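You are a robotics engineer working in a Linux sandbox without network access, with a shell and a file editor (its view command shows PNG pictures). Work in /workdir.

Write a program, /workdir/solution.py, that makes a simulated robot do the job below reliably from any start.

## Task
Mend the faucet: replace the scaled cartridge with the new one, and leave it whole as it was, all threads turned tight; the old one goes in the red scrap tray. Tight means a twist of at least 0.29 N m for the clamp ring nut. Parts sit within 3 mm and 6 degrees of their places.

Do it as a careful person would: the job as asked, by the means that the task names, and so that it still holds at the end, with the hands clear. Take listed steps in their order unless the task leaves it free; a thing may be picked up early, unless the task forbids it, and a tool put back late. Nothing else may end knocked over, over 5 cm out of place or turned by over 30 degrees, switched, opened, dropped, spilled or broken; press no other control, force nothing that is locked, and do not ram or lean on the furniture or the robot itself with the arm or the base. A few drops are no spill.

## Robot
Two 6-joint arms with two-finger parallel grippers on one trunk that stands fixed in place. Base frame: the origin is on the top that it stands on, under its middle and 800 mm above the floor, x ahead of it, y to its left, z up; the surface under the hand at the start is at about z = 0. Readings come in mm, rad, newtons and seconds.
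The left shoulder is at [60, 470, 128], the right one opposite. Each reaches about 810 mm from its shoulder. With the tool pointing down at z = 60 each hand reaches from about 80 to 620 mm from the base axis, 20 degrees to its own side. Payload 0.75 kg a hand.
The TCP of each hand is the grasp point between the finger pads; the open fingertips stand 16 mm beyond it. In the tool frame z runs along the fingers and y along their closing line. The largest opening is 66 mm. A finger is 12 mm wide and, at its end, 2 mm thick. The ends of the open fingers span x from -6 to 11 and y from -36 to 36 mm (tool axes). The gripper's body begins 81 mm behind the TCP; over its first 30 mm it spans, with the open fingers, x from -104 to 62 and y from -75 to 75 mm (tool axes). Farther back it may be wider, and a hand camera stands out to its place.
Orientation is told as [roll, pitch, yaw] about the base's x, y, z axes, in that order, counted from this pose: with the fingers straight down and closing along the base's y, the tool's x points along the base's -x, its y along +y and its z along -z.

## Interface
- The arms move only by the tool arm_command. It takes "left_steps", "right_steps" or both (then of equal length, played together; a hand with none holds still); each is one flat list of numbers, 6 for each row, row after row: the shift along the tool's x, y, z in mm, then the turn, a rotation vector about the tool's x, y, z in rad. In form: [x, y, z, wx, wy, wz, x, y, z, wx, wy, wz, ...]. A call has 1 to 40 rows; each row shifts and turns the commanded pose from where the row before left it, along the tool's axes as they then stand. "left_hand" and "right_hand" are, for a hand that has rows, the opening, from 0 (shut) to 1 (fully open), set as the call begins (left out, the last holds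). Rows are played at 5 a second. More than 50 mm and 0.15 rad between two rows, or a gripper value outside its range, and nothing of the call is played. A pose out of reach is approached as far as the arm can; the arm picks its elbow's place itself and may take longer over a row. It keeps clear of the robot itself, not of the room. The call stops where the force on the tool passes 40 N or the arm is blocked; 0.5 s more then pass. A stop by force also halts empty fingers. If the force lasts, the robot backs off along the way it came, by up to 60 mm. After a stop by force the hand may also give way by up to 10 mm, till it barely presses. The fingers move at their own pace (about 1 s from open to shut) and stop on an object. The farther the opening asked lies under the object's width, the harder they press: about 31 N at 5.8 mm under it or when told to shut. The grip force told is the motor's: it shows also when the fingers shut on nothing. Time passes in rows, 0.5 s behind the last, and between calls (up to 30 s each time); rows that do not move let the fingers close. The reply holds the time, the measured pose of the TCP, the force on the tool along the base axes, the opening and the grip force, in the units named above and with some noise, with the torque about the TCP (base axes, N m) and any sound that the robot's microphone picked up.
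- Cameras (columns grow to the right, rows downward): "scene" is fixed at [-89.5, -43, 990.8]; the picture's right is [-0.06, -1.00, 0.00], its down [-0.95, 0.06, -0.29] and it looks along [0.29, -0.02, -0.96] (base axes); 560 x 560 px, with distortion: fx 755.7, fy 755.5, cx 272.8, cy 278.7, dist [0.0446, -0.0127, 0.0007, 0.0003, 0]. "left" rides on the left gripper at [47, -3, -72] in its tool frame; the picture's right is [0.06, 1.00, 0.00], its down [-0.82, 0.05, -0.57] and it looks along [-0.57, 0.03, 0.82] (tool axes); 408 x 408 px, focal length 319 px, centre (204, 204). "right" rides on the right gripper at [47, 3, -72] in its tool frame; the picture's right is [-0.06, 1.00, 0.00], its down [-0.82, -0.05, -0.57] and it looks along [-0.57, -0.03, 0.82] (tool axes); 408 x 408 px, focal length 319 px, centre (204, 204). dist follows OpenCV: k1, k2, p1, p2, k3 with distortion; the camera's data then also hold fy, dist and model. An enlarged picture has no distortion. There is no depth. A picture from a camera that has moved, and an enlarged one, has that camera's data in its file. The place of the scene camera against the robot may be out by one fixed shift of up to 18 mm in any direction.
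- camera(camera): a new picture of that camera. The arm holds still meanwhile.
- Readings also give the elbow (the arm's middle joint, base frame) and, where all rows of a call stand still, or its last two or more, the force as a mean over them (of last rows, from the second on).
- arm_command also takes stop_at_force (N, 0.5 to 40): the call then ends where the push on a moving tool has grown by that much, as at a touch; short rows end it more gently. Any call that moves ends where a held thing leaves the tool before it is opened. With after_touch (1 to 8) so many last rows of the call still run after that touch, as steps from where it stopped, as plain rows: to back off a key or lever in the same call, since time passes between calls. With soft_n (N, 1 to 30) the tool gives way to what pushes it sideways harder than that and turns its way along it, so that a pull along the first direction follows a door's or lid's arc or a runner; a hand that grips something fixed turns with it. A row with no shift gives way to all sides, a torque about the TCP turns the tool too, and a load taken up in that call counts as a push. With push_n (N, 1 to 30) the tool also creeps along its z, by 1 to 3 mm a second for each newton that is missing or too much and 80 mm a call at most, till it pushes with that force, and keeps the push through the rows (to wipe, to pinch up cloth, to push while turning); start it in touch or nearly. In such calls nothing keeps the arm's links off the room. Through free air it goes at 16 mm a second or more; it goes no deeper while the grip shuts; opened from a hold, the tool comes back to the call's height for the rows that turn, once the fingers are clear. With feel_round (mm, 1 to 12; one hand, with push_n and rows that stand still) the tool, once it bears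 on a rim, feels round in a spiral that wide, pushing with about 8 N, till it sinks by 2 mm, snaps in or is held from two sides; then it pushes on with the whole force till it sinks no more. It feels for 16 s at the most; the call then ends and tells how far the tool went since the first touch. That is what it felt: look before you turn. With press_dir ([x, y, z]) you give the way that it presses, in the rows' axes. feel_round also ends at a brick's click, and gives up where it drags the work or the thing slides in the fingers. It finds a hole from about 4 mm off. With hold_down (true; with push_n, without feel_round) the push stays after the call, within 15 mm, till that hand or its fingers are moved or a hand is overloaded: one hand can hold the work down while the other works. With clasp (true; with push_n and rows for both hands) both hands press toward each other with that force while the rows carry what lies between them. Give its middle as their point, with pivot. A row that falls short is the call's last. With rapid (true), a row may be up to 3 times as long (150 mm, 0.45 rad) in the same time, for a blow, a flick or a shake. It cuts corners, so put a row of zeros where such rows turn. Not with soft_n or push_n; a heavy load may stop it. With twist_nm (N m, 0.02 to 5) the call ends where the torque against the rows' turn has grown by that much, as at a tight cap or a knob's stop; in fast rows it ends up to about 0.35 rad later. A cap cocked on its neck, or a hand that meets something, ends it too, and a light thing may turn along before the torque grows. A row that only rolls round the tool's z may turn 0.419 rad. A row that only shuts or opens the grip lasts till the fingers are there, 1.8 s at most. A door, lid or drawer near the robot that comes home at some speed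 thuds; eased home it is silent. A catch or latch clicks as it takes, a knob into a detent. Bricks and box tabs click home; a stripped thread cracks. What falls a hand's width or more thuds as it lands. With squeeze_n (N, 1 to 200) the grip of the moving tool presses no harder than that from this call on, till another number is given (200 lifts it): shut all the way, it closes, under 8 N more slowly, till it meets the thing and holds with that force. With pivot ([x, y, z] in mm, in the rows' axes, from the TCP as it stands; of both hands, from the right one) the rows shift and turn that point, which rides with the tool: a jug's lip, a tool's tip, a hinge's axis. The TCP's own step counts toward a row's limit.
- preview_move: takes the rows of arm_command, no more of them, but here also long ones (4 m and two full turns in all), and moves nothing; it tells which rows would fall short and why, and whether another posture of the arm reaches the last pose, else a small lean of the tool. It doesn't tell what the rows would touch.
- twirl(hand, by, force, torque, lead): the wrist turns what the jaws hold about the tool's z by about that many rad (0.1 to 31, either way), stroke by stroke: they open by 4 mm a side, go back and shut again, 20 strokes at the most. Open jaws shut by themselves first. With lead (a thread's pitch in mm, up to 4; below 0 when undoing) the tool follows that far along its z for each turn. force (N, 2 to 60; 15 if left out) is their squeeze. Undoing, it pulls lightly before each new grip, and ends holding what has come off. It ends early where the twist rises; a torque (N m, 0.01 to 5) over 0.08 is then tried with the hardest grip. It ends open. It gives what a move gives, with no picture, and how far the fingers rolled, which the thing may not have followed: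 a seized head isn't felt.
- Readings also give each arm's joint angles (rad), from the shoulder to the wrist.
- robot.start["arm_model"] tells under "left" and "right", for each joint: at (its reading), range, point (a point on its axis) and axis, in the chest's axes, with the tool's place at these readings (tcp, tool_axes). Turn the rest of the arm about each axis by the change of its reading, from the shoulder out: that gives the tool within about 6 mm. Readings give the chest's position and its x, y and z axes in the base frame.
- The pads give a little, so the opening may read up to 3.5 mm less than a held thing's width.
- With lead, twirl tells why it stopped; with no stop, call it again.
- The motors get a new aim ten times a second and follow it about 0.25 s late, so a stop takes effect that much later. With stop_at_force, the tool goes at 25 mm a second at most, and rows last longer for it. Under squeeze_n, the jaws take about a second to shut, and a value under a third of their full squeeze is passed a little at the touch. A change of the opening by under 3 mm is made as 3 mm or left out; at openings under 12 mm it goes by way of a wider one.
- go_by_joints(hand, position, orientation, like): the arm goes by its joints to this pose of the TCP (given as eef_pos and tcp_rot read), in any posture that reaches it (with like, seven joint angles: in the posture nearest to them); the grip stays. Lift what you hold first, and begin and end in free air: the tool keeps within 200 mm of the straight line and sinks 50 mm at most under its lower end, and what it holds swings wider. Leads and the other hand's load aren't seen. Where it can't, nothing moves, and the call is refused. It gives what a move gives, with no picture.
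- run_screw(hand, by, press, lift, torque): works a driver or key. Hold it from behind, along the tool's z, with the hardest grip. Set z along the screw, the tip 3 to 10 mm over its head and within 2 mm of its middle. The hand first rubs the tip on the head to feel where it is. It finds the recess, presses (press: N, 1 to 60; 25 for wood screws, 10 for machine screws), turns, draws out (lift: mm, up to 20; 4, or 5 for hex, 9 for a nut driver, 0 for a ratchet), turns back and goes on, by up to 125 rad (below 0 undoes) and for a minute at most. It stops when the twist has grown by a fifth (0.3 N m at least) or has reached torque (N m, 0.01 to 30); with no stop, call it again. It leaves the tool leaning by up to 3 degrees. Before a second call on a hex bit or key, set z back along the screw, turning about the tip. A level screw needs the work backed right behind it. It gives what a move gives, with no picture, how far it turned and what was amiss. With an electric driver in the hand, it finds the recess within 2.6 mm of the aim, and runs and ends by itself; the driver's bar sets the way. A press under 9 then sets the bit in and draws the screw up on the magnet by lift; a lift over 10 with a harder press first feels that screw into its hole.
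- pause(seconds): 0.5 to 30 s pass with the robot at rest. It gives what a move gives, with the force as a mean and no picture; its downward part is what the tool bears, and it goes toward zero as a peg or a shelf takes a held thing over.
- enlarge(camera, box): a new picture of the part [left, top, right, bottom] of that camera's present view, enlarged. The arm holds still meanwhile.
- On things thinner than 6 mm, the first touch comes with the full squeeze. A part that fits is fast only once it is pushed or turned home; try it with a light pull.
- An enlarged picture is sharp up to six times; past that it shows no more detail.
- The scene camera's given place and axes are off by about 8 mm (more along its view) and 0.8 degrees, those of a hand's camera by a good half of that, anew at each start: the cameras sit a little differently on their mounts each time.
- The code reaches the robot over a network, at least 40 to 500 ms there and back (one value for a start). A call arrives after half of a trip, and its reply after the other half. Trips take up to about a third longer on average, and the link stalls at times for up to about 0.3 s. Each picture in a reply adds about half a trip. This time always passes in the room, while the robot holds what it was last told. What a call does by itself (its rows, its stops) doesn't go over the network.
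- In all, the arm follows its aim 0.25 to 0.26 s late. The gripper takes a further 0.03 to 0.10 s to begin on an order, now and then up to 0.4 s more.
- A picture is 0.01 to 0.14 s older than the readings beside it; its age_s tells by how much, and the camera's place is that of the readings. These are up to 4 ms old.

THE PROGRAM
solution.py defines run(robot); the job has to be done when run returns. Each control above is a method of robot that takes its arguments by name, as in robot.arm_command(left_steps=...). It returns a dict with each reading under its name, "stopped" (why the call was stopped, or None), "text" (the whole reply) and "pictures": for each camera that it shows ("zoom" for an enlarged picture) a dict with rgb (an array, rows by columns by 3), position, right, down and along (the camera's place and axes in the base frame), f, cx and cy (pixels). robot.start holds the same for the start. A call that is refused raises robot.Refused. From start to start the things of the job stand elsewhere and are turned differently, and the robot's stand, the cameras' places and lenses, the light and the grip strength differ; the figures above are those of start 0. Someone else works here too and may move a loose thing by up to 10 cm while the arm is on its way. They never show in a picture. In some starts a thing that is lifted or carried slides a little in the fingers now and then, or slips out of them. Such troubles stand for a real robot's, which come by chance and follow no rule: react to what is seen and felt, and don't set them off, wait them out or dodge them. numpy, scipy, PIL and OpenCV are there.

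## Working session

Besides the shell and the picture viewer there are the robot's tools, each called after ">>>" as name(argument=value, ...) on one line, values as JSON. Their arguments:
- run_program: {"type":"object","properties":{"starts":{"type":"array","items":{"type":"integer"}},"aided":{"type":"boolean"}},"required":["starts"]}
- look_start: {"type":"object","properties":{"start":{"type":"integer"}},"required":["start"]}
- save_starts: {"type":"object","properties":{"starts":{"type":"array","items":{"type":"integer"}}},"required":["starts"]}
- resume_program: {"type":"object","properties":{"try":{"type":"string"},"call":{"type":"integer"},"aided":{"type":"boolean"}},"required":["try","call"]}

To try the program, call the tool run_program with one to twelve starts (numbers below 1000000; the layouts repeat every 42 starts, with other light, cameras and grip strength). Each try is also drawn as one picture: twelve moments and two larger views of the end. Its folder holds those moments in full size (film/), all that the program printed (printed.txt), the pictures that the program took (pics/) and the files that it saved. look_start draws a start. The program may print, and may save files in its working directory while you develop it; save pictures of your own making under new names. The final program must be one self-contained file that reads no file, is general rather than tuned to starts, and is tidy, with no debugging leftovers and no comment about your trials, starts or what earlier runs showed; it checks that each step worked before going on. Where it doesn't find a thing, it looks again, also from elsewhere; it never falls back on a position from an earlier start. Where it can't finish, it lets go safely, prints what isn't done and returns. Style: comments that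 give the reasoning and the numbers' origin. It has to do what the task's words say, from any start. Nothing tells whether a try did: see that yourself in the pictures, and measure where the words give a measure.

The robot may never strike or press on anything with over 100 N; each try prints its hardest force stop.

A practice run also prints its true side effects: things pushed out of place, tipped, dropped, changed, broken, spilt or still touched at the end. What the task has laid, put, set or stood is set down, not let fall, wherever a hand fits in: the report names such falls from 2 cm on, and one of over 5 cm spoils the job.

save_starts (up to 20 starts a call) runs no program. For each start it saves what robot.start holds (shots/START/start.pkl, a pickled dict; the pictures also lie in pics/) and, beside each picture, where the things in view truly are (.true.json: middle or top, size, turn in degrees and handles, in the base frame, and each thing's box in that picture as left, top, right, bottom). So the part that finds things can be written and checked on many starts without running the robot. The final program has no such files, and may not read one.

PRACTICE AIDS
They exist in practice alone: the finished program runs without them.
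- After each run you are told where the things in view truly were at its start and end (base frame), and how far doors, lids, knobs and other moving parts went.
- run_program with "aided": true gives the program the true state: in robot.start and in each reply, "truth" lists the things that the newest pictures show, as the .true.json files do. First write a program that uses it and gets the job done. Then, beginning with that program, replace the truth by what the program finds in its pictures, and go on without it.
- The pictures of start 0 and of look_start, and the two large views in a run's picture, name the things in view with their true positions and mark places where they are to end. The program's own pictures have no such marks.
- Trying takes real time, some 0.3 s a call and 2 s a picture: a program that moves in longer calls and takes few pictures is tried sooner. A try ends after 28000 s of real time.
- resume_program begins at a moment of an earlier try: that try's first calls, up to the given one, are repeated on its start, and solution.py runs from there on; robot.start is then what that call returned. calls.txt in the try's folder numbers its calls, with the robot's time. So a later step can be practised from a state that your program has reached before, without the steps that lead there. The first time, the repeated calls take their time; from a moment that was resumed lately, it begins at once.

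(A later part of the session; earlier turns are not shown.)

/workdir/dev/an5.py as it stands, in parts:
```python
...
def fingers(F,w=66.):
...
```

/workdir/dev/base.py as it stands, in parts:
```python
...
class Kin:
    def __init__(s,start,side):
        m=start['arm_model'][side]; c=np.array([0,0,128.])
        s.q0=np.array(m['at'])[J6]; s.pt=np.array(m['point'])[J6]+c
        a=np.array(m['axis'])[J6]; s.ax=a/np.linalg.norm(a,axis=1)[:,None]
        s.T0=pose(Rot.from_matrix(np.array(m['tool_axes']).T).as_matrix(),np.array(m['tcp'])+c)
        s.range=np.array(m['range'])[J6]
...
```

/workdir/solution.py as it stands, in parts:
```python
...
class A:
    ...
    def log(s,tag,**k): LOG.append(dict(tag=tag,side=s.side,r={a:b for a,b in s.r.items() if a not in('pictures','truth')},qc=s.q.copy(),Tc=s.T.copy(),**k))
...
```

View /workdir/dev/a.png

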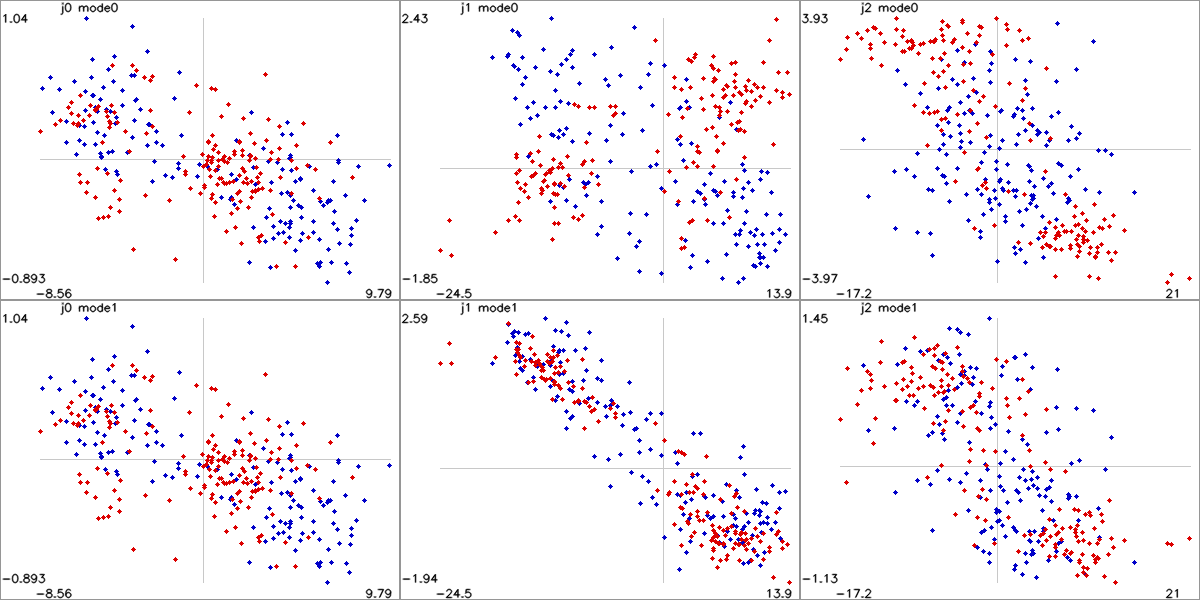

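```bash
cd /workdir
mkdir -p dev/src; cat > dev/src/10_geom.py <<'E'
import math

import cv2
import numpy as np
from scipy.optimize import least_squares
from scipy.spatial.transform import Rotation

# Units: mm, rad, N. Unless said otherwise, places are in the BENCH frame: its origin is on the
# table under the faucet's axis, z is up and the spout points along -y.

inv = np.linalg.inv
norm = np.linalg.norm
UP = np.array([0.0, 0.0, 1.0])
TOOL_DOWN = np.diag([-1.0, 1.0, -1.0])      # the tool's axes at roll = pitch = yaw = 0


class Failed(Exception):
    """A step that did not work; the text says which."""


def turn(vector):
    return cv2.Rodrigues(np.asarray(vector, float))[0]


def turn_vector(matrix):
    return Rotation.from_matrix(matrix).as_rotvec()


def pose(axes, place):
    result = np.eye(4)
    result[:3, :3], result[:3, 3] = axes, place
    return result


def flat_pose(x, y, yaw=0.0, z=0.0):
    return pose(turn([0, 0, yaw]), [x, y, z])


def down_pose(x, y, z, yaw):
    """The tool with its fingers straight down; at yaw 0 they close along y."""
    return pose(turn([0, 0, yaw]) @ TOOL_DOWN, [x, y, z])


def nudged(start, step):
    """A pose shifted by step[:3] and turned about its own origin by step[3:], in outer axes."""
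    return pose(turn(step[3:]) @ start[:3, :3], start[:3, 3] + step[:3])


def shifted(start, x=0.0, y=0.0, z=0.0):
    return pose(start[:3, :3], start[:3, 3] + [x, y, z])


def gap(goal, start):
    """The step that nudges start into goal."""
    return np.r_[goal[:3, 3] - start[:3, 3], turn_vector(goal[:3, :3] @ start[:3, :3].T)]


def apply(frame, points):
    return np.asarray(points, float) @ frame[:3, :3].T + frame[:3, 3]


def unit(vectors):
    return vectors / (norm(vectors, axis=-1, keepdims=True) + 1e-12)


def wrap(angle, period=2 * math.pi):
    return (angle + period / 2) % period - period / 2


def heading(frame):
    """The yaw of a frame, read from its y axis, which an upright part and the tool share."""
    return math.atan2(-frame[0, 1], frame[1, 1])


def tilt_of(frame):
    return math.acos(min(1.0, abs(frame[2, 2])))


def ring(radius, z, count=24):
    angles = np.arange(count) * 2 * math.pi / count
    return np.c_[radius * np.cos(angles), radius * np.sin(angles), np.full(count, float(z))]


def cylinder(radius, bottom, top):
    return np.vstack([ring(radius, bottom), ring(radius, top)])


def box(xs, ys, zs):
    return np.array([[x, y, z] for x in xs for y in ys for z in zs], float)


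E
cat > dev/src/20_picture.py <<'E'
# ---------------------------------------------------------------------------------------------
# Pictures
# ---------------------------------------------------------------------------------------------

def sample(image, pixels):
    """Bilinear samples at an (n, m, 2) array of pixels."""
    pixels = np.asarray(pixels, np.float32)
    return cv2.remap(image, pixels[..., 0], pixels[..., 1], cv2.INTER_LINEAR,
                     borderMode=cv2.BORDER_REPLICATE)


def blur(image, sigma):
    return cv2.GaussianBlur(image, (0, 0), sigma)


class Picture:
    """A pinhole picture. Its pose starts as the robot told it and is corrected by its owner."""

    def __init__(self, data):
        self.f, self.size = data["f"], data["rgb"].shape[0]
        self.centre = np.array([data["cx"], data["cy"]]) - 0.5      # told from the pixel's corner
        rgb = data["rgb"]
        if data.get("dist") is not None:
            cx, cy = self.centre
            lens = np.array([[self.f, 0, cx], [0, data.get("fy", self.f), cy], [0, 0, 1]])
            ideal = np.array([[self.f, 0, cx], [0, self.f, cy], [0, 0, 1]])
            rgb = cv2.undistort(rgb, lens, np.asarray(data["dist"], float), None, ideal)
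        self.rgb = rgb.astype(np.float32)
        axes = np.column_stack([data["right"], data["down"], data["along"]])
        self.pose = pose(Rotation.from_matrix(axes).as_matrix(), data["position"])
        # Ratios of the colours stay the same in a shadow, unlike the brightness.
        smooth = blur(self.rgb, 0.9) + 6
        self.blue = np.log(smooth[..., 2] / smooth[..., 0])
        self.deep = np.log(smooth[..., 2] / smooth[..., 1])
        self.warm = np.log(smooth[..., 0] / smooth[..., 1])
        self.light = smooth.mean(2)
        self.board_blue = self._board_level()
        self.hidden = np.zeros(self.blue.shape, np.uint8)           # behind the hand's own fingers

    def _board_level(self):
        """The board is by far the largest blue thing: about 0.8 to 1.2, by the colour cast."""
        counts, edges = np.histogram(self.blue[self.light > 25], 45, (0.6, 1.5))
        if counts.sum() < 300:
            return 1.0
        return float(edges[np.convolve(counts, np.ones(7), "same").argmax()]) + 0.01

    def project(self, points, camera=None):
        camera = self.pose if camera is None else camera
        local = (np.asarray(points, float) - camera[:3, 3]) @ camera[:3, :3]
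        return self.f * local[..., :2] / np.maximum(local[..., 2:], 1.0) + self.centre

    def depth(self, points, camera=None):
        camera = self.pose if camera is None else camera
        return (np.asarray(points, float) - camera[:3, 3]) @ camera[:3, 2]

    def rays(self, pixels):
        local = (np.asarray(pixels, float) - self.centre) / self.f
        return np.concatenate([local, np.ones_like(local[..., :1])], -1) @ self.pose[:3, :3].T

    def at_height(self, pixels, z):
        rays = self.rays(pixels)
        reach = (z - self.pose[2, 3]) / np.minimum(rays[..., 2:], -1e-3)
        return self.pose[:3, 3] + reach * rays

    def inside(self, pixels, margin=3):
        return ((pixels > margin) & (pixels < self.size - 1 - margin)).all(-1)

    def lookup(self, image, pixels):
        index = np.clip(np.rint(pixels), 0, self.size - 1).astype(int)
        return image[index[..., 1], index[..., 0]]

    def paint(self, canvas, points, value, camera=None):
        """Fills the outline of a convex solid on a canvas of any scale."""
        camera = self.pose if camera is None else camera
        local = (points - camera[:3, 3]) @ camera[:3, :3]
        near = local[:, 2] < 10
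        if near.all():
            return
        if near.any():      # cut off what lies behind the lens
            behind, ahead = local[near][:, None], local[~near][None]
            share = (10 - behind[..., 2:]) / (ahead[..., 2:] - behind[..., 2:])
            local = np.vstack([local[~near], (behind + share * (ahead - behind)).reshape(-1, 3)])
        pixels = self.f * local[:, :2] / local[:, 2:] + self.centre
        pixels = (pixels + 0.5) * canvas.shape[0] / self.size - 0.5
        cv2.fillConvexPoly(canvas, cv2.convexHull(np.rint(pixels * 8).astype(np.int32)), value,
                           cv2.LINE_8, 3)

    def outline(self, solids, margin=0, camera=None):
        mask = np.zeros(self.blue.shape, np.uint8)
        for solid in solids:
            self.paint(mask, solid, 1, camera)
        return cv2.dilate(mask, np.ones((2 * margin + 1,) * 2, np.uint8)) if margin else mask

    def normals(self, points, tangents, camera=None):
        """Where the points of an edge fall in the picture, and the edge's normals there."""
        pixels = self.project(points, camera)
        along = unit(self.project(points + 0.1 * tangents, camera) - pixels)
        return pixels, np.c_[-along[:, 1], along[:, 0]]


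E
cat > dev/src/30_board.py <<'E'
# ---------------------------------------------------------------------------------------------
# The work board and the faucet's base plate: the gauge that every camera is set by
# ---------------------------------------------------------------------------------------------

# Sizes as measured in pictures from many sides.
BOARD_X, BOARD_Y, BOARD_TOP = (-95.0, 175.0), (-300.0, 280.0), 9.0
PLATE_X, PLATE_Y, PLATE_TOP = (-49.9, 49.9), (-104.9, 54.8), 23.0
BOARD = box(BOARD_X, BOARD_Y, (0, BOARD_TOP))
PLATE = box(PLATE_X, PLATE_Y, (BOARD_TOP, PLATE_TOP))
BODY = [cylinder(32, PLATE_TOP, 27), cylinder(27.5, PLATE_TOP, 94), box((-15, 15), (-112, 0), (45, 72))]
WHOLE_FAUCET = BODY + [cylinder(27.5, 84, 112), cylinder(18, 112, 144), box((-11, 11), (-86, 0), (132, 149))]


def slab_edges(xs, ys, zs, rounding, eye, spacing):
    """The outline of a slab with rounded edges as seen from eye: points, tangents, outward normals."""
    parts = []
    for axis, side in ((0, 0), (0, 1), (1, 0), (1, 1)):
        out, along = np.eye(3)[axis] * (2 * side - 1), np.eye(3)[1 - axis]
        low, high = (ys, xs)[axis]
        level = (xs, ys)[axis][side]
        side_seen = (eye[axis] - level) * out[axis] > -rounding
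        z = zs[0] + rounding if side_seen else zs[1] - rounding
        core = np.abs(out) * level - out * rounding + UP * z
        normal = unit(np.cross(along, eye - core))
        normal *= np.sign(normal @ out)
        points = core + normal * rounding + np.arange(low + 6, high - 5, spacing)[:, None] * along
        parts.append(np.hstack([points, np.tile(np.r_[along, normal], (len(points), 1))]))
    return np.vstack(parts)


def board_edges(picture, reach, covers):
    """Finds the borders of the blue within reach pixels of where the picture's pose puts them.

    Returns the model's points, the pixels found and the normals (toward the blue)."""
    eye = picture.pose[:3, 3]
    rim = slab_edges(BOARD_X, BOARD_Y, (0, BOARD_TOP), 1.5, eye, 4.0)
    rim[:, 6:] *= -1
    model = np.vstack([rim, slab_edges(PLATE_X, PLATE_Y, (BOARD_TOP, PLATE_TOP), 2.0, eye, 3.0)])
    blocked = picture.outline(covers, 5) | picture.hidden
    pixels = picture.project(model[:, :3])
    keep = (picture.depth(model[:, :3]) > 20) & picture.inside(pixels) & (picture.lookup(blocked, pixels) == 0)
    # The plate hides the rim of the board behind it from a low eye.
    keep[:len(rim)] &= picture.lookup(picture.outline([PLATE], 4), pixels[:len(rim)]) == 0
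    model = model[keep]
    if len(model) < 8:
        return np.zeros((0, 3)), np.zeros((0, 2)), np.zeros((0, 2))
    points = model[:, :3]
    pixels, normals = picture.normals(points, model[:, 3:6])
    normals *= np.sign(((picture.project(points + model[:, 6:]) - pixels) * normals).sum(1))[:, None]

    def across(image, middles, steps):
        return sample(image, middles[:, None] + steps[None, :, None] * normals[:, None])

    steps = np.arange(-reach - 4, reach + 4.01, 0.5)
    blue = across(picture.blue, pixels, steps)
    inner, outer = blue[:, 16:], blue[:, :-16]
    score = np.minimum(inner - outer, 0.6) * (np.abs(inner - picture.board_blue) < 0.25)
    score *= across(picture.warm, pixels, steps)[:, :-16] < 0.55            # not the red tray
    score += 0.3 * np.clip(blue[:, 10:-6] - blue[:, 6:-10], 0, 0.5) - 0.1 * np.abs(steps[8:-8]) / reach
    found = pixels + steps[8:-8][score.argmax(1)][:, None] * normals
    # To a fraction of a pixel: the share of blue in each sample, with the other colour nulled.
    steps = np.arange(-3.5, 3.51, 0.25)
    for _ in range(2):
        colours = across(picture.rgb, found, steps)
        level = colours[..., 2] - colours[..., 0] * np.exp(across(picture.blue, found, np.array([-3.0])))
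        low, high = level[:, :4].mean(1, keepdims=True), level[:, -4:].mean(1, keepdims=True)
        share = np.clip((level - low) / np.maximum(high - low, 1.0), -0.2, 1.2)
        found = found + np.clip(5.25 * (0.5 - share[:, 4:-4].mean(1)), -1.5, 1.5)[:, None] * normals
    good = (score.max(1) > 0.3) & picture.inside(found) & (picture.lookup(blocked, found) == 0)
    return points[good], found[good], normals[good]


def edge_errors(picture, camera, points, pixels, normals):
    """The edges' misses in pixels, and their derivatives by a nudge of the camera."""
    offset = points - camera[:3, 3]
    local = offset @ camera[:3, :3]
    flat = local[:, :2] / local[:, 2:]
    errors = ((picture.f * flat + picture.centre - pixels) * normals).sum(1)
    slope = np.c_[normals, -(normals * flat).sum(1)] * (picture.f / local[:, 2:]) @ camera[:3, :3].T
    return errors, np.c_[-slope, np.cross(slope, offset)]


def rough_align(picture, covers, spread):
    """Slides a drawing of the board over the blurred picture; works from some 60 pixels off."""
    size = 136
    seen = (picture.blue > picture.board_blue - 0.28).astype(np.float32)
    known = ((picture.hidden == 0) & (picture.warm < 0.55) & (picture.light > 16)).astype(np.float32)
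    seen, known = (cv2.resize(a, (size, size), interpolation=cv2.INTER_AREA) for a in (seen, known))
    start, step = picture.pose, np.zeros(6)

    def misses(step):
        canvas = np.zeros((size, size), np.float32)
        for solid, value in [(BOARD, 1), (PLATE, 0)] + [(cover, 0) for cover in covers]:
            picture.paint(canvas, solid, value, nudged(start, step))
        return (canvas - seen) * known

    probes = np.diag([4.0, 4.0, 4.0, 0.015, 0.015, 0.015])
    for sigma in (12, 12, 8, 8, 5, 5, 3, 3, 2, 2):
        errors = blur(misses(step), sigma).ravel()
        slopes = np.array([blur(misses(step + p) - misses(step - p), sigma).ravel() / (2 * p.sum())
                           for p in probes])
        weights = 0.2 / (1 + (errors / 0.3) ** 2)
        step -= np.linalg.solve((slopes * weights) @ slopes.T + np.diag(spread ** -2.0),
                                (slopes * weights) @ errors + step / spread ** 2)
    picture.pose = nudged(start, step)


def align(picture, covers, spread, reaches=(12, 5, 3)):
    """Corrects a picture's pose by the board's edges. Returns how many of them fit."""
    start, fitting = picture.pose, 0
    for reach in reaches:
        edges = board_edges(picture, reach, covers)
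        for _ in range(5):
            errors, slopes = edge_errors(picture, picture.pose, *edges)
            weights = 2 / (1 + (errors / (0.15 * reach)) ** 2)
            step = np.linalg.solve((slopes.T * weights) @ slopes + np.diag(spread ** -2.0),
                                   (slopes.T * weights) @ errors + gap(picture.pose, start) / spread ** 2)
            picture.pose = nudged(picture.pose, -step)
            fitting = int((np.abs(errors) < 1).sum())
    return fitting


def find_bench(pictures):
    """The bench frame in the base frame, from pictures with poses in the base frame, or None.

    The pictures are laid onto the board's plane, and a drawing of the board with its dark plate
    is tried there in every place and turn. The plate lies off centre, which tells the two ends apart."""
    cell, half = 5.0, 150
    axis = (np.arange(2 * half) - half) * cell
    ground = np.stack(np.meshgrid(axis + 250, axis, [BOARD_TOP], indexing="ij"), -1)[:, :, 0]
    votes = np.zeros(ground.shape[:2], np.float32)
    for picture in pictures:
        pixels = picture.project(ground)
        blue = sample(picture.blue, pixels) - picture.board_blue
        bare = (blue < -0.6) & (sample(picture.light, pixels) > 75) & (sample(picture.warm, pixels) < 0.4)
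        vote = np.where(np.abs(blue) < 0.25, 1.0, np.where(bare, -1.0, -0.15))
        votes += vote * (picture.inside(pixels) & (picture.depth(ground) > 20))
    best = (0.0, None)
    grid = np.stack(np.meshgrid(*[np.arange(-80, 81) * cell] * 2, [0.0], indexing="ij"), -1)[:, :, 0]
    for yaw in np.radians(np.arange(-180, 180, 2.0)):
        x, y = np.moveaxis(grid @ turn([0, 0, yaw]), -1, 0)[:2]

        def within(xs, ys, extra=0):
            return (x > xs[0] - extra) & (x < xs[1] + extra) & (y > ys[0] - extra) & (y < ys[1] + extra)

        drawing = (within(BOARD_X, BOARD_Y) * 1.3 - within(BOARD_X, BOARD_Y, 25) * 0.3
                   - within(PLATE_X, PLATE_Y) * 3.0)
        scores = cv2.matchTemplate(votes, drawing.astype(np.float32), cv2.TM_CCORR)
        i, j = np.unravel_index(scores.argmax(), scores.shape)
        if scores[i, j] > best[0]:
            best = (scores[i, j], flat_pose(*ground[i + 80, j + 80, :2], yaw))
    return best[1] if best[0] > 1200 else None          # a quarter of the board's cells


E
cat > dev/build.py <<'E'
import sys,glob
src=''.join(open(f).read() for f in sorted(glob.glob('/workdir/dev/src/*.py')))
open('/workdir/dev/lib.py','w').write(src)
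if len(sys.argv)>1: src+='\n'+''.join(open(f).read()+'\n' for f in sys.argv[1:])
open('/workdir/solution.py','w').write(src.rstrip()+'\n')
E
python3 dev/build.py; cat > dev/t1.py <<'E'
import sys,pickle,json,time; sys.path.insert(0,'dev')
from lib import *
np.set_printoptions(precision=1,suppress=True,linewidth=170)
for s in list(range(44))+[84]:
    d=pickle.load(open(f'shots/{s}/start.pkl','rb')); T={t['name']:t for t in json.load(open(f'shots/{s}/pics/000_scene.true.json'))['things']}
    p=Picture(d['pictures']['scene']); t=time.time(); B=find_bench([p]); tr=np.array(T['dome cover']['centre'])*[1,1,0]
    if B is None: print(s,'none'); continue
    C=p.pose; p.pose=inv(B)@C; n=align(p,WHOLE_FAUCET,np.r_[25,25,15,.03,.03,.05],(16,10,5,3)); B2=C@inv(p.pose)
    print(s,round(p.board_blue,2),B[:3,3]-tr,round(math.degrees(heading(B))),n,B2[:3,3]-tr,np.degrees(turn_vector(B2[:3,:3])),round(time.time()-t,1))
E
python3 dev/t1.py
```

```text
0 0.85 [0. 5. 0.] 0 510 [ 3.4  6.2 -3. ] [-0.2  0.4 -0. ] 0.5
1 0.83 [15. -5.  0.] -2 432 [17.7 -3.8  1.5] [-0.1 -0.3 -0.6] 0.5
2 0.85 [0. 0. 0.] 0 437 [ 5.2  2.8 -8.5] [-0.4  0.2  0.5] 0.4
3 0.79 [15. -5.  0.] 0 509 [11.2 -3.8 11. ] [ 0.5  0.  -0. ] 0.4
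4 0.77 [  5. -10.   0.] 0 510 [  0.7 -13.8   6.6] [-0.4  1.  -0.2] 0.4
5 0.89 [15. -5.  0.] 0 420 [19.7 -5.4 -6. ] [-0.3  1.   0.8] 0.5
6 1.01 [-5.  5.  0.] 0 437 [  1.1   2.4 -10.5] [0.5 1.2 0.3] 0.5
7 0.83 [ 0. 20.  0.] 0 460 [-2. 18.  5.] [1.1 1.1 0. ] 0.4
8 0.87 [ -5. -15.   0.] 0 449 [ -2.3 -19.8   1.9] [0.5 1.  0.1] 0.5
9 0.89 [ 0. 15.  0.] 0 460 [-1.  13.7 -0.1] [0.2 1.2 0.3] 0.4
10 0.85 [ 0. -5.  0.] 0 337 [ 14.8   8.9 -13. ] [0.2 0.3 0.6] 0.4
11 0.85 [15. 10.  0.] -2 407 [12.6  6.9  4.4] [ 0.6  0.9 -0.4] 0.4
12 0.75 [ 0. 25.  0.] 0 392 [-1.5 27.6  1.5] [1.1 0.3 0. ] 0.4
13 0.77 [-35. -10.   0.] 0 436 [-25.9  -1.7  -9.2] [0.2 1.5 0.9] 0.4
14 0.85 [10. 10.  0.] 0 364 [ 3.8 15.4  7.3] [-0.1  0.8  0.3] 0.4
15 0.77 [10.  0.  0.] 0 496 [ 15.1   0.4 -10.7] [0.1 0.5 0.3] 0.5
16 0.89 [5. 0. 0.] 0 410 [14.8  4.9 -9.7] [0.3 0.5 0.1] 0.4
17 0.85 [10.  5.  0.] 2 480 [ 2.5  2.1 11.3] [-0.2  0.4  0.4] 0.4
18 0.85 [ 10. -10.   0.] 2 470 [  5.4 -11.2  24.9] [-0.1  0.6  0.4] 0.4
19 0.89 [-5.  5.  0.] 0 386 [-4.5  4.7  1.1] [-0.   1.5  0.1] 0.5
20 0.75 [-5. 10.  0.] 0 397 [-0.9  8.7 -6.6] [0.2 1.5 0. ] 0.4
21 0.83 [ -5. -10.   0.] 0 479 [-1.5 -9.6 -3.4] [-0.3  1.2 -0.6] 0.4
22 0.77 [-25. -15.   0.] 0 474 [-21.9 -14.7  -3. ] [-0.4  1.5 -0.4] 0.5
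23 0.85 [5. 5. 0.] -2 359 [2.3 9.6 1.4] [ 0.3 -0.  -0.3] 0.5
24 0.91 [-20.  -5.   0.] -2 399 [-18.5  -2.5   2.4] [ 0.3  1.3 -1. ] 0.4
25 0.79 [5. 0. 0.] 0 486 [ 12.3  -0.2 -16.1] [0.3 0.8 0.3] 0.4
26 0.93 [-5. 15.  0.] 0 360 [-4.3 16.6 -1.9] [ 1.2  0.5 -0.4] 0.5
27 0.93 [-15.  15.   0.] 0 391 [ -2.2   6.2 -14.3] [-0.   1.3  0.2] 0.4
28 0.85 [  0. -10.   0.] 0 381 [-0.1 -2.1  8.6] [-0.1  0.8 -0.4] 0.4
29 0.77 [-15.   5.   0.] 0 411 [-11.2   2.4 -12.6] [ 0.2  0.8 -0.4] 0.4
30 0.95 [-10.  30.   0.] 0 370 [ 15.    6.1 -15.6] [0.2 0.4 0.2] 0.4
31 0.89 [ 0. 20.  0.] 0 340 [  6.5  15.1 -10.1] [0.4 0.2 1.3] 0.4
32 0.87 [ -5. -10.   0.] 0 483 [ -6.2 -10.2   0.1] [-0.3  1.3 -0.8] 0.4
33 0.83 [-10.  -5.   0.] 0 512 [-7.  -4.1 -8.3] [ 0.8  1.1 -0.8] 0.4
34 0.75 [-10.  10.   0.] 0 386 [-9.3  9.5  0.8] [-0.1  0.7 -0.5] 0.5
35 0.83 [ 15. -35.   0.] -2 298 [ 22.7 -47.8  -5.4] [ 0.7 -0.9  1. ] 0.4
36 0.83 [ 5. 10.  0.] 0 392 [ 6.4 12.8  3.3] [0.1 1.2 0.4] 0.4
37 0.85 [-5. 15.  0.] 0 376 [ -0.6   9.1 -11.1] [0.1 0.2 0. ] 0.4
38 0.85 [ 55. -20.   0.] -180 271 [ 79.7  -1.2 -10. ] [  -1.5    0.8 -179.2] 0.4
39 0.87 [30. -5.  0.] -2 414 [26.6 -8.1  0.2] [ 0.1 -0.3 -0.5] 0.4
40 0.89 [15. -5.  0.] 0 460 [14.6 -2.9  3.9] [0.3 0.1 0.9] 0.4
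41 0.87 [ 0. 10.  0.] 0 452 [ 4.4 10.9 -4.9] [0.4 0.7 0.5] 0.4
42 0.83 [-30. -10.   0.] 0 451 [-15.   -0.  -27.3] [-0.5  1.2  0.4] 0.4
43 0.83 [ 0. 15.  0.] 0 483 [-0.7 13.5  2.1] [0.6 1.2 0.6] 0.4
84 0.77 [-10. -25.   0.] 2 394 [-10.2 -18.2   5.1] [-0.8  0.3 -0.2] 0.4
```

```bash
cd /workdir; python3 - <<'E'
s=open('dev/src/30_board.py').read()
a=s.index('def find_bench'); 
s=s[:a]+'''def find_bench(picture):
    """The bench frame in the base frame and the count of edge points that bear it out, or None.

    The picture (with its pose in the base frame) is laid onto the board's plane, and a drawing of
    the board is tried there in every place and turn. The base plate lies off the board's middle,
    so its edges tell the two ends apart."""
    cell, half, told = 5.0, 150, picture.pose
    axis = (np.arange(2 * half) - half) * cell
    ground = np.stack(np.meshgrid(axis + 250, axis, [BOARD_TOP], indexing="ij"), -1)[:, :, 0]
    pixels = picture.project(ground)
    blue = sample(picture.blue, pixels) - picture.board_blue
    bare = (blue < -0.6) & (sample(picture.light, pixels) > 75) & (sample(picture.warm, pixels) < 0.4)
    votes = np.where(np.abs(blue) < 0.25, 1.0, np.where(bare, -1.0, -0.15))     # dark: an arm in the way
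    votes = (votes * (picture.inside(pixels) & (picture.depth(ground) > 20))).astype(np.float32)
    grid = np.stack(np.meshgrid(*[np.arange(-80, 81) * cell] * 2, [0.0], indexing="ij"), -1)[:, :, 0]
    best, middle = 1200, None                       # at least a quarter of the board must show
    for yaw in np.radians(np.arange(-90, 90, 2.0)):
        x, y = np.abs(np.moveaxis(grid @ turn([0, 0, yaw]), -1, 0)[:2])
        outside = np.maximum(x - np.ptp(BOARD_X) / 2, y - np.ptp(BOARD_Y) / 2)
        drawing = np.where(outside < 0, 1.0, np.where(outside < 25, -0.5, 0.0))
        scores = cv2.matchTemplate(votes, drawing.astype(np.float32), cv2.TM_CCORR)
        i, j = np.unravel_index(scores.argmax(), scores.shape)
        if scores[i, j] > best:
            best, middle = scores[i, j], flat_pose(*ground[i + 80, j + 80, :2], yaw)
    if middle is None:
        return None
    results = []
    spread = np.array([25, 25, 20, 0.03, 0.03, 0.05])
    for end in (0, math.pi):
        picture.pose = inv(middle @ flat_pose(0, 0, end) @ flat_pose(-np.mean(BOARD_X), -np.mean(BOARD_Y))) @ told
        rough_align(picture, WHOLE_FAUCET, spread)
        results.append((align(picture, WHOLE_FAUCET, spread), picture.pose))
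    fitting, picture.pose = max(results, key=lambda result: result[0])
    bench = told @ inv(picture.pose)
    return flat_pose(bench[0, 3], bench[1, 3], heading(bench)), fitting


'''
open('dev/src/30_board.py','w').write(s)
E
cat > dev/src/40_model.py <<'E'
# ---------------------------------------------------------------------------------------------
# Where a hand truly is
# ---------------------------------------------------------------------------------------------

JOINTS = [0, 1, 3, 4, 5, 6]         # of the seven that are told, the third is a dummy
FULL_OPENING = 66.0
# Corners of an open finger's outline as its camera sees it (tool frame, the finger at +y): back
# of the outer edge, outer tip, near and far corner of the tip, back of the far edge.
FINGER = np.array([[13.26, 42.85, -6], [8.31, 35.0, 16], [8.31, 33.41, 16], [-1.81, 33.41, 16],
                   [-8.84, 34.43, -14]])


def finger_corners(sign, opening):
    return (FINGER + [0, (opening - FULL_OPENING) / 2, 0]) * [1, sign, 1]


def finger_edges():
    """Points and tangents along the outline of both open fingers."""
    points, tangents = [], []
    for sign in (-1, 1):
        corners = finger_corners(sign, FULL_OPENING)
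        for a, b, count, margin in ((0, 1, 14, 0.06), (2, 3, 8, 0.15), (3, 4, 18, 0.06)):
            points.append(corners[a] + np.linspace(margin, 1 - margin, count)[:, None] * (corners[b] - corners[a]))
            tangents.append(np.tile(unit(corners[b] - corners[a]) * sign, (count, 1)))
    return np.vstack(points), np.vstack(tangents)


class Chain:
    """The arm's geometry as the robot tells it, in the base frame."""

    def __init__(self, start, side):
        told = start["arm_model"][side]
        chest = pose(np.array(start["chest axes"]).T, start["chest position"])
        self.home = np.array(told["at"])[JOINTS]
        self.limits = np.array(told["range"])[JOINTS]
        self.points = apply(chest, np.array(told["point"])[JOINTS])
        self.axes = unit(np.array(told["axis"])[JOINTS] @ chest[:3, :3].T)
        self.tool = chest @ pose(Rotation.from_matrix(np.array(told["tool_axes"]).T).as_matrix(), told["tcp"])
        self.shoulder = self.points[1]

    def links(self, q):
        """The tool's pose, and a point and the direction of each joint's axis."""
        frame, points, axes = np.eye(4), np.zeros((6, 3)), np.zeros((6, 3))
        for i in range(6):
            points[i], axes[i] = frame[:3, :3] @ self.points[i] + frame[:3, 3], frame[:3, :3] @ self.axes[i]
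            spin = turn(self.axes[i] * (q[i] - self.home[i]))
            frame = frame @ pose(spin, self.points[i] - spin @ self.points[i])
        return frame @ self.tool, points, axes

    def forward(self, q):
        return self.links(q)[0]

    def jacobian(self, q):
        tool, points, axes = self.links(q)
        return np.vstack([np.cross(axes, tool[:3, 3] - points).T, axes.T])

    def inverse(self, goal, q):
        """The joints for a pose, in the posture of q; None where it is out of reach."""
        q = np.array(q, float)
        for _ in range(60):
            tool, points, axes = self.links(q)
            step = np.linalg.lstsq(np.vstack([np.cross(axes, tool[:3, 3] - points).T, axes.T]),
                                   gap(goal, tool), rcond=None)[0]
            largest = np.abs(step).max()
            q += step * min(1.0, 0.25 / (largest + 1e-12))
            if largest < 1e-5:
                return q
        return None

    def weight_torques(self, q):
        """N m at each joint from rough link masses; sag and flex both grow with it."""
        tool, points, axes = self.links(q)
        masses = ((0.8, (points[1] + points[2]) / 2, 1), (0.8, (points[2] + points[4]) / 2, 2),
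                  (0.9, apply(tool, [-10, 0, -115]), 5))
        torques = np.zeros(6)
        for mass, place, last in masses:
            lever = place - points[:last + 1]
            torques[:last + 1] += 0.00981 * mass * (axes[:last + 1, 1] * lever[:, 0] - axes[:last + 1, 0] * lever[:, 1])
        return torques


class View:
    """A hand camera's picture, with the joint readings that it was taken at."""

    def __init__(self, picture, q, opening, covers):
        self.picture, self.q, self.opening, self.covers = picture, q, opening, covers
        self.edges = None
        self.slack = np.zeros(6)        # what the arm's model leaves unexplained in this one view


class Calibration:
    """Maps joint readings to the true poses of the tool and its camera in the bench frame.

    The readings are off by a fixed angle at each joint and by a little flex, and the camera sits
    some mm off its mount. All of it is fitted to the board's edges and the fingers' outline."""

    OFFSETS, MOUNT, BENCH, FLEX = slice(0, 6), slice(6, 12), slice(12, 16), slice(16, 18)
    SPREAD = np.r_[0.02, 0.02, 0.02, 0.05, 0.04, 0.05, 6, 6, 8, 0.01, 0.01, 0.01, 25, 25, 3, 0.03, 0.0015, 0.008]
    SLACK = np.array([0.25, 0.25, 0.25, 0.001, 0.001, 0.001])

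    def __init__(self, chain, mount, bench):
        self.chain, self.told_mount, self.told_bench = chain, mount, bench
        self.x = np.zeros(len(self.SPREAD))
        self.views, self.fingers = [], None

    def offsets(self, q, x=None):
        x = self.x if x is None else x
        offsets = x[self.OFFSETS].copy()
        offsets[[1, 4]] += x[self.FLEX] * (self.chain.weight_torques(q)[[1, 4]] - [7.0, 0.0])
        return offsets

    def bench(self, x=None):
        dx, dy, dz, yaw = (self.x if x is None else x)[self.BENCH]
        return self.told_bench @ flat_pose(dx, dy, yaw, dz)

    def mount(self, x=None):
        return nudged(self.told_mount, (self.x if x is None else x)[self.MOUNT])

    def tool(self, q, x=None):
        return inv(self.bench(x)) @ self.chain.forward(q + self.offsets(q, x))

    def camera(self, q, x=None):
        return self.tool(q, x) @ self.mount(x)

    def readings_for(self, tool, near):
        """The readings at which the tool truly has this pose; None where it is out of reach."""
        q = self.chain.inverse(self.bench() @ tool, near + self.offsets(near))
        return None if q is None else q - self.offsets(q)

    def place(self, view):
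        """Gives a view its camera's pose and marks what the fingers hide in it."""
        picture = view.picture
        picture.pose = nudged(self.camera(view.q), view.slack)
        picture.hidden[:] = 0
        for sign in (-1, 1):
            back, outer, near, far, root = picture.project(finger_corners(sign, view.opening), self.mount())
            outline = np.array([outer + 600 * unit(back - outer), outer, near, far, far + 600 * unit(root - far)])
            cv2.fillConvexPoly(picture.hidden, np.clip(outline, -9000, 9000).astype(np.int32), 1)
        picture.hidden = cv2.dilate(picture.hidden, np.ones((9 if self.fingers else 41,) * 2, np.uint8))

    def find_fingers(self):
        """The fingers stay put from view to view, so the mean of the views shows them alone."""
        views = [view for view in self.views if view.opening > FULL_OPENING - 1]
        picture = views[0].picture
        mean = np.mean([view.picture.rgb[..., 2] for view in views], 0)
        points, tangents = finger_edges()
        mount = self.mount()
        normals = picture.normals(points, tangents, mount)[1]
        if self.fingers is None:
            span = np.arange(-24, 24.1, 1.5)
            shifts = np.stack(np.meshgrid(span[3:-3], span[3:-3], span), -1).reshape(-1, 3) @ mount[:3, :3].T
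            pixels, shade = picture.project(points - shifts[:, None], mount), blur(np.log(mean + 5), 2)
            contrast = (sample(shade, pixels + 4 * normals) - sample(shade, pixels - 4 * normals)).mean(1)
            self.x[6:9] += shifts[contrast.argmax()]
        pixels = picture.project(points, self.mount())
        steps = np.arange(-7, 7.01, 0.25)
        profile = cv2.blur(sample(mean, pixels[:, None] + steps[None, :, None] * normals[:, None]), (5, 1))
        rise = np.maximum(profile[:, 4:] - profile[:, :-4], 0)
        rise = np.maximum(rise - 0.5 * rise.max(1, keepdims=True), 1e-6)
        self.fingers = (picture, points, pixels + (rise @ steps[2:-2] / rise.sum(1))[:, None] * normals, normals)

    def fit(self, tolerance, rounds=3):
        """Gauss-Newton over all views, with each view's own slack eliminated."""
        probes = np.diag(self.SPREAD * 1e-3)
        for _ in range(rounds):
            matrix, pull, parts = np.diag(self.SPREAD ** -2.0), -self.x / self.SPREAD ** 2, []
            for view in self.views:
                camera = self.camera(view.q)
                by_x = np.array([gap(self.camera(view.q, self.x + p), camera) / p.sum() for p in probes]).T
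                errors, slopes = edge_errors(view.picture, nudged(camera, view.slack), *view.edges)
                weights = 2 / max(1.0, tolerance) ** 2 / (1 + (errors / tolerance) ** 2)
                own = (slopes.T * weights) @ slopes
                own_pull = own @ view.slack - (slopes.T * weights) @ errors
                soften = inv(np.eye(6) + own * self.SLACK ** 2)
                matrix += by_x.T @ soften @ own @ by_x
                pull += by_x.T @ soften @ own_pull
                parts.append((view, by_x, own, own_pull))
            if self.fingers:
                errors, slopes = edge_errors(self.fingers[0], self.mount(), *self.fingers[1:])
                weights = 1 / (1 + errors ** 2)
                matrix[self.MOUNT, self.MOUNT] += (slopes.T * weights) @ slopes
                pull[self.MOUNT] -= (slopes.T * weights) @ errors
            step = np.linalg.solve(matrix, pull)
            self.x += step
            for view, by_x, own, own_pull in parts:
                view.slack = np.linalg.solve(own + np.diag(self.SLACK ** -2.0), own_pull - own @ by_x @ step)
        for view in self.views:
            self.place(view)

    def refine(self, reaches, views=None):
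        for reach in reaches:
            for view in self.views if views is None else views:
                self.place(view)
                view.edges = board_edges(view.picture, reach, view.covers)
            self.fit(max(0.4, 0.15 * reach), 2)

    def add_rough(self, view):
        """Takes in a view while the model is still rough."""
        self.place(view)
        picture = view.picture
        spread = np.array([25, 25, 12, 0.06, 0.06, 0.06]) * (0.5 if self.views else 1.0)
        rough_align(picture, view.covers, spread)
        align(picture, view.covers, spread, (14, 8))
        view.edges = board_edges(picture, 6, view.covers)
        self.views.append(view)
        for tolerance in (30, 8, 3):
            self.fit(tolerance, 2)

    def misfit(self):
        """The worst view's share of edge points that the model misses by over a pixel."""
        shares = []
        for view in self.views:
            errors = edge_errors(view.picture, self.camera(view.q), *view.edges)[0]
            shares.append(np.mean(np.abs(errors) > 1.2) if len(errors) > 40 else 1.0)
        return max(shares)


E
python3 dev/build.py; cat > dev/t1.py <<'E'
import sys,pickle,json,time; sys.path.insert(0,'dev')
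from lib import *
np.set_printoptions(precision=1,suppress=True,linewidth=170)
o=[]
for s in list(range(44))+[84]:
    d=pickle.load(open(f'shots/{s}/start.pkl','rb')); T={t['name']:t for t in json.load(open(f'shots/{s}/pics/000_scene.true.json'))['things']}
    p=Picture(d['pictures']['scene']); t=time.time(); B,n=find_bench(p); tr=np.array(T['dome cover']['centre'])*[1,1,0]
    o.append(f"{s}:{(B[:2,3]-tr[:2]).round()} {round(math.degrees(heading(B)))} n{n}")
print('; '.join(o))
E
python3 dev/t1.py; cat > dev/t2.py <<'E'
import sys,pickle,json,time,glob; sys.path.insert(0,'dev')
from lib import *
np.set_printoptions(precision=2,suppress=True,linewidth=190)
def rot(o): return Rotation.from_euler('xyz',o).as_matrix()@TOOL_DOWN
for f in sorted(glob.glob('runs/008_*/log.pkl'))[:3]+['runs/007_start4/log.pkl']:
    D=pickle.load(open(f,'rb')); S=D['start']
    for side in('left','right'):
        ch=Chain(S,side); M=inv(pose(rot(S[side+'_tcp_rot']),S[side+'_eef_pos']))@Picture(S['pictures'][side]).pose
        c=Calibration(ch,M,flat_pose(200+25,-30,.02)); t=time.time()
        for l in D['log']:
            if l['side']==side and l['tag']=='view':
                r=l['r']; q=ch.inverse(pose(rot(r[side+'_tcp_rot']),r[side+'_eef_pos']),np.array(r[side+'_joint angles'])[JOINTS])
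                c.add_rough(View(Picture(l['pic']),q,66,WHOLE_FAUCET))
                if len(c.views)==3: c.find_fingers()
        c.refine((12,6)); c.find_fingers(); c.refine((4,3,3))
        print(f[5:-8],side,(c.x[:6]*1000).round(),c.x[6:9],(c.x[9:12]*1000).round(),c.bench()[:3,3],c.x[15:]*1000,'misfit',round(c.misfit(),2),'slack',np.abs([v.slack for v in c.views]).max(0)*[1,1,1,57,57,57],round(time.time()-t,1))
E
python3 dev/t2.py
```

```text
0:[3. 6.] 0 n510; 1:[18. -4.] -1 n432; 2:[5. 3.] 0 n437; 3:[11. -4.] 0 n509; 4:[  1. -14.] 0 n510; 5:[20. -5.] 1 n420; 6:[1. 2.] 0 n437; 7:[-2. 18.] 0 n460; 8:[ -2. -20.] 0 n448; 9:[-1. 14.] 0 n460; 10:[15.  9.] 1 n337; 11:[13.  7.] 0 n407; 12:[-1. 27.] 0 n394; 13:[-26.  -2.] 1 n435; 14:[ 4. 15.] 0 n357; 15:[15.  0.] 0 n496; 16:[15.  5.] 0 n410; 17:[3. 2.] 0 n480; 18:[  5. -11.] 0 n470; 19:[-4.  5.] 0 n386; 20:[-1.  9.] 0 n397; 21:[ -2. -10.] -1 n479; 22:[-22. -15.] 0 n474; 23:[ 2. 10.] 0 n357; 24:[-19.  -3.] -1 n397; 25:[12. -0.] 0 n486; 26:[-4. 16.] 0 n361; 27:[-2.  6.] 0 n391; 28:[-0. -2.] 0 n380; 29:[-11.   2.] 0 n411; 30:[15.  6.] 0 n370; 31:[ 7. 15.] 1 n340; 32:[ -6. -10.] -1 n483; 33:[-7. -4.] -1 n512; 34:[-9.  9.] -1 n386; 35:[ 23. -48.] 1 n295; 36:[ 6. 13.] 0 n392; 37:[-1.  9.] 0 n375; 38:[ 0. 18.] 1 n385; 39:[27. -8.] 0 n414; 40:[15. -3.] 1 n460; 41:[ 4. 11.] 0 n452; 42:[-15.  -0.] 0 n450; 43:[-1. 13.] 1 n483; 84:[-10. -18.] 0 n394
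008_start23 left [-17.   5.  -2.  53.  11. -13.] [ 6.56 -5.39 -7.25] [9. 3. 1.] [199.85  -2.32  -0.24] [-27.54   0.41   5.13] misfit 0.02 slack [0.29 0.18 0.42 0.06 0.06 0.08] 5.5
008_start23 right [ -0.   7.   2. -24.  -1. -17.] [ 0.82 -3.13  0.05] [-0.  5.  6.] [204.56  -2.     0.03] [-19.34   0.22   6.74] misfit 1.0 slack [0.23 0.23 0.38 0.06 0.04 0.1 ] 5.1
008_start25 left [-12.  -4.   2.  43. -41. -43.] [1.62 1.19 1.94] [-3.  8. -4.] [206.51  -3.19  -2.23] [-20.9   -0.17  -9.51] misfit 0.0 slack [0.35 0.22 0.34 0.06 0.05 0.07] 5.0
008_start25 right [  4.  -4.   2. -42.  -4.   9.] [ 3.79 -1.63 -4.19] [-2.  5.  7.] [204.56  -4.03   0.34] [-28.66   0.28  -5.35] misfit 1.0 slack [0.15 0.26 0.18 0.05 0.03 0.05] 5.0
008_start67 left [-12.  -7.   5.  43. -42. -44.] [ 1.19 -0.83 -0.95] [-3. -9. -6.] [206.52  -2.75  -2.  ] [-21.22   0.1   -3.62] misfit 0.08 slack [0.38 0.27 0.26 0.04 0.06 0.07] 5.0
008_start67 right [  4.  -5.   4. -43.  -5.   9.] [-2.56 -0.35  3.35] [-6. -2.  5.] [204.51  -4.24   0.24] [-28.58   0.03  -6.71] misfit 1.0 slack [0.18 0.22 0.24 0.07 0.06 0.07] 5.0
007_start4 left [-14. -13.  10.  47.  -9.  27.] [10.22  1.14 -6.95] [-5.  4.  4.] [199.74  -0.45   0.6 ] [-21.41   0.44  -3.69] misfit 0.32 slack [0.38 0.17 0.45 0.05 0.12 0.07] 3.3
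007_start4 right [ -1. -10.  15.   7. -19. -15.] [-6.11 -0.99 -3.38] [ 3.  4. -1.] [202.23  -2.36   1.29] [-18.     1.14   1.11] misfit 0.05 slack [0.25 0.25 0.32 0.1  0.08 0.08] 3.7
```

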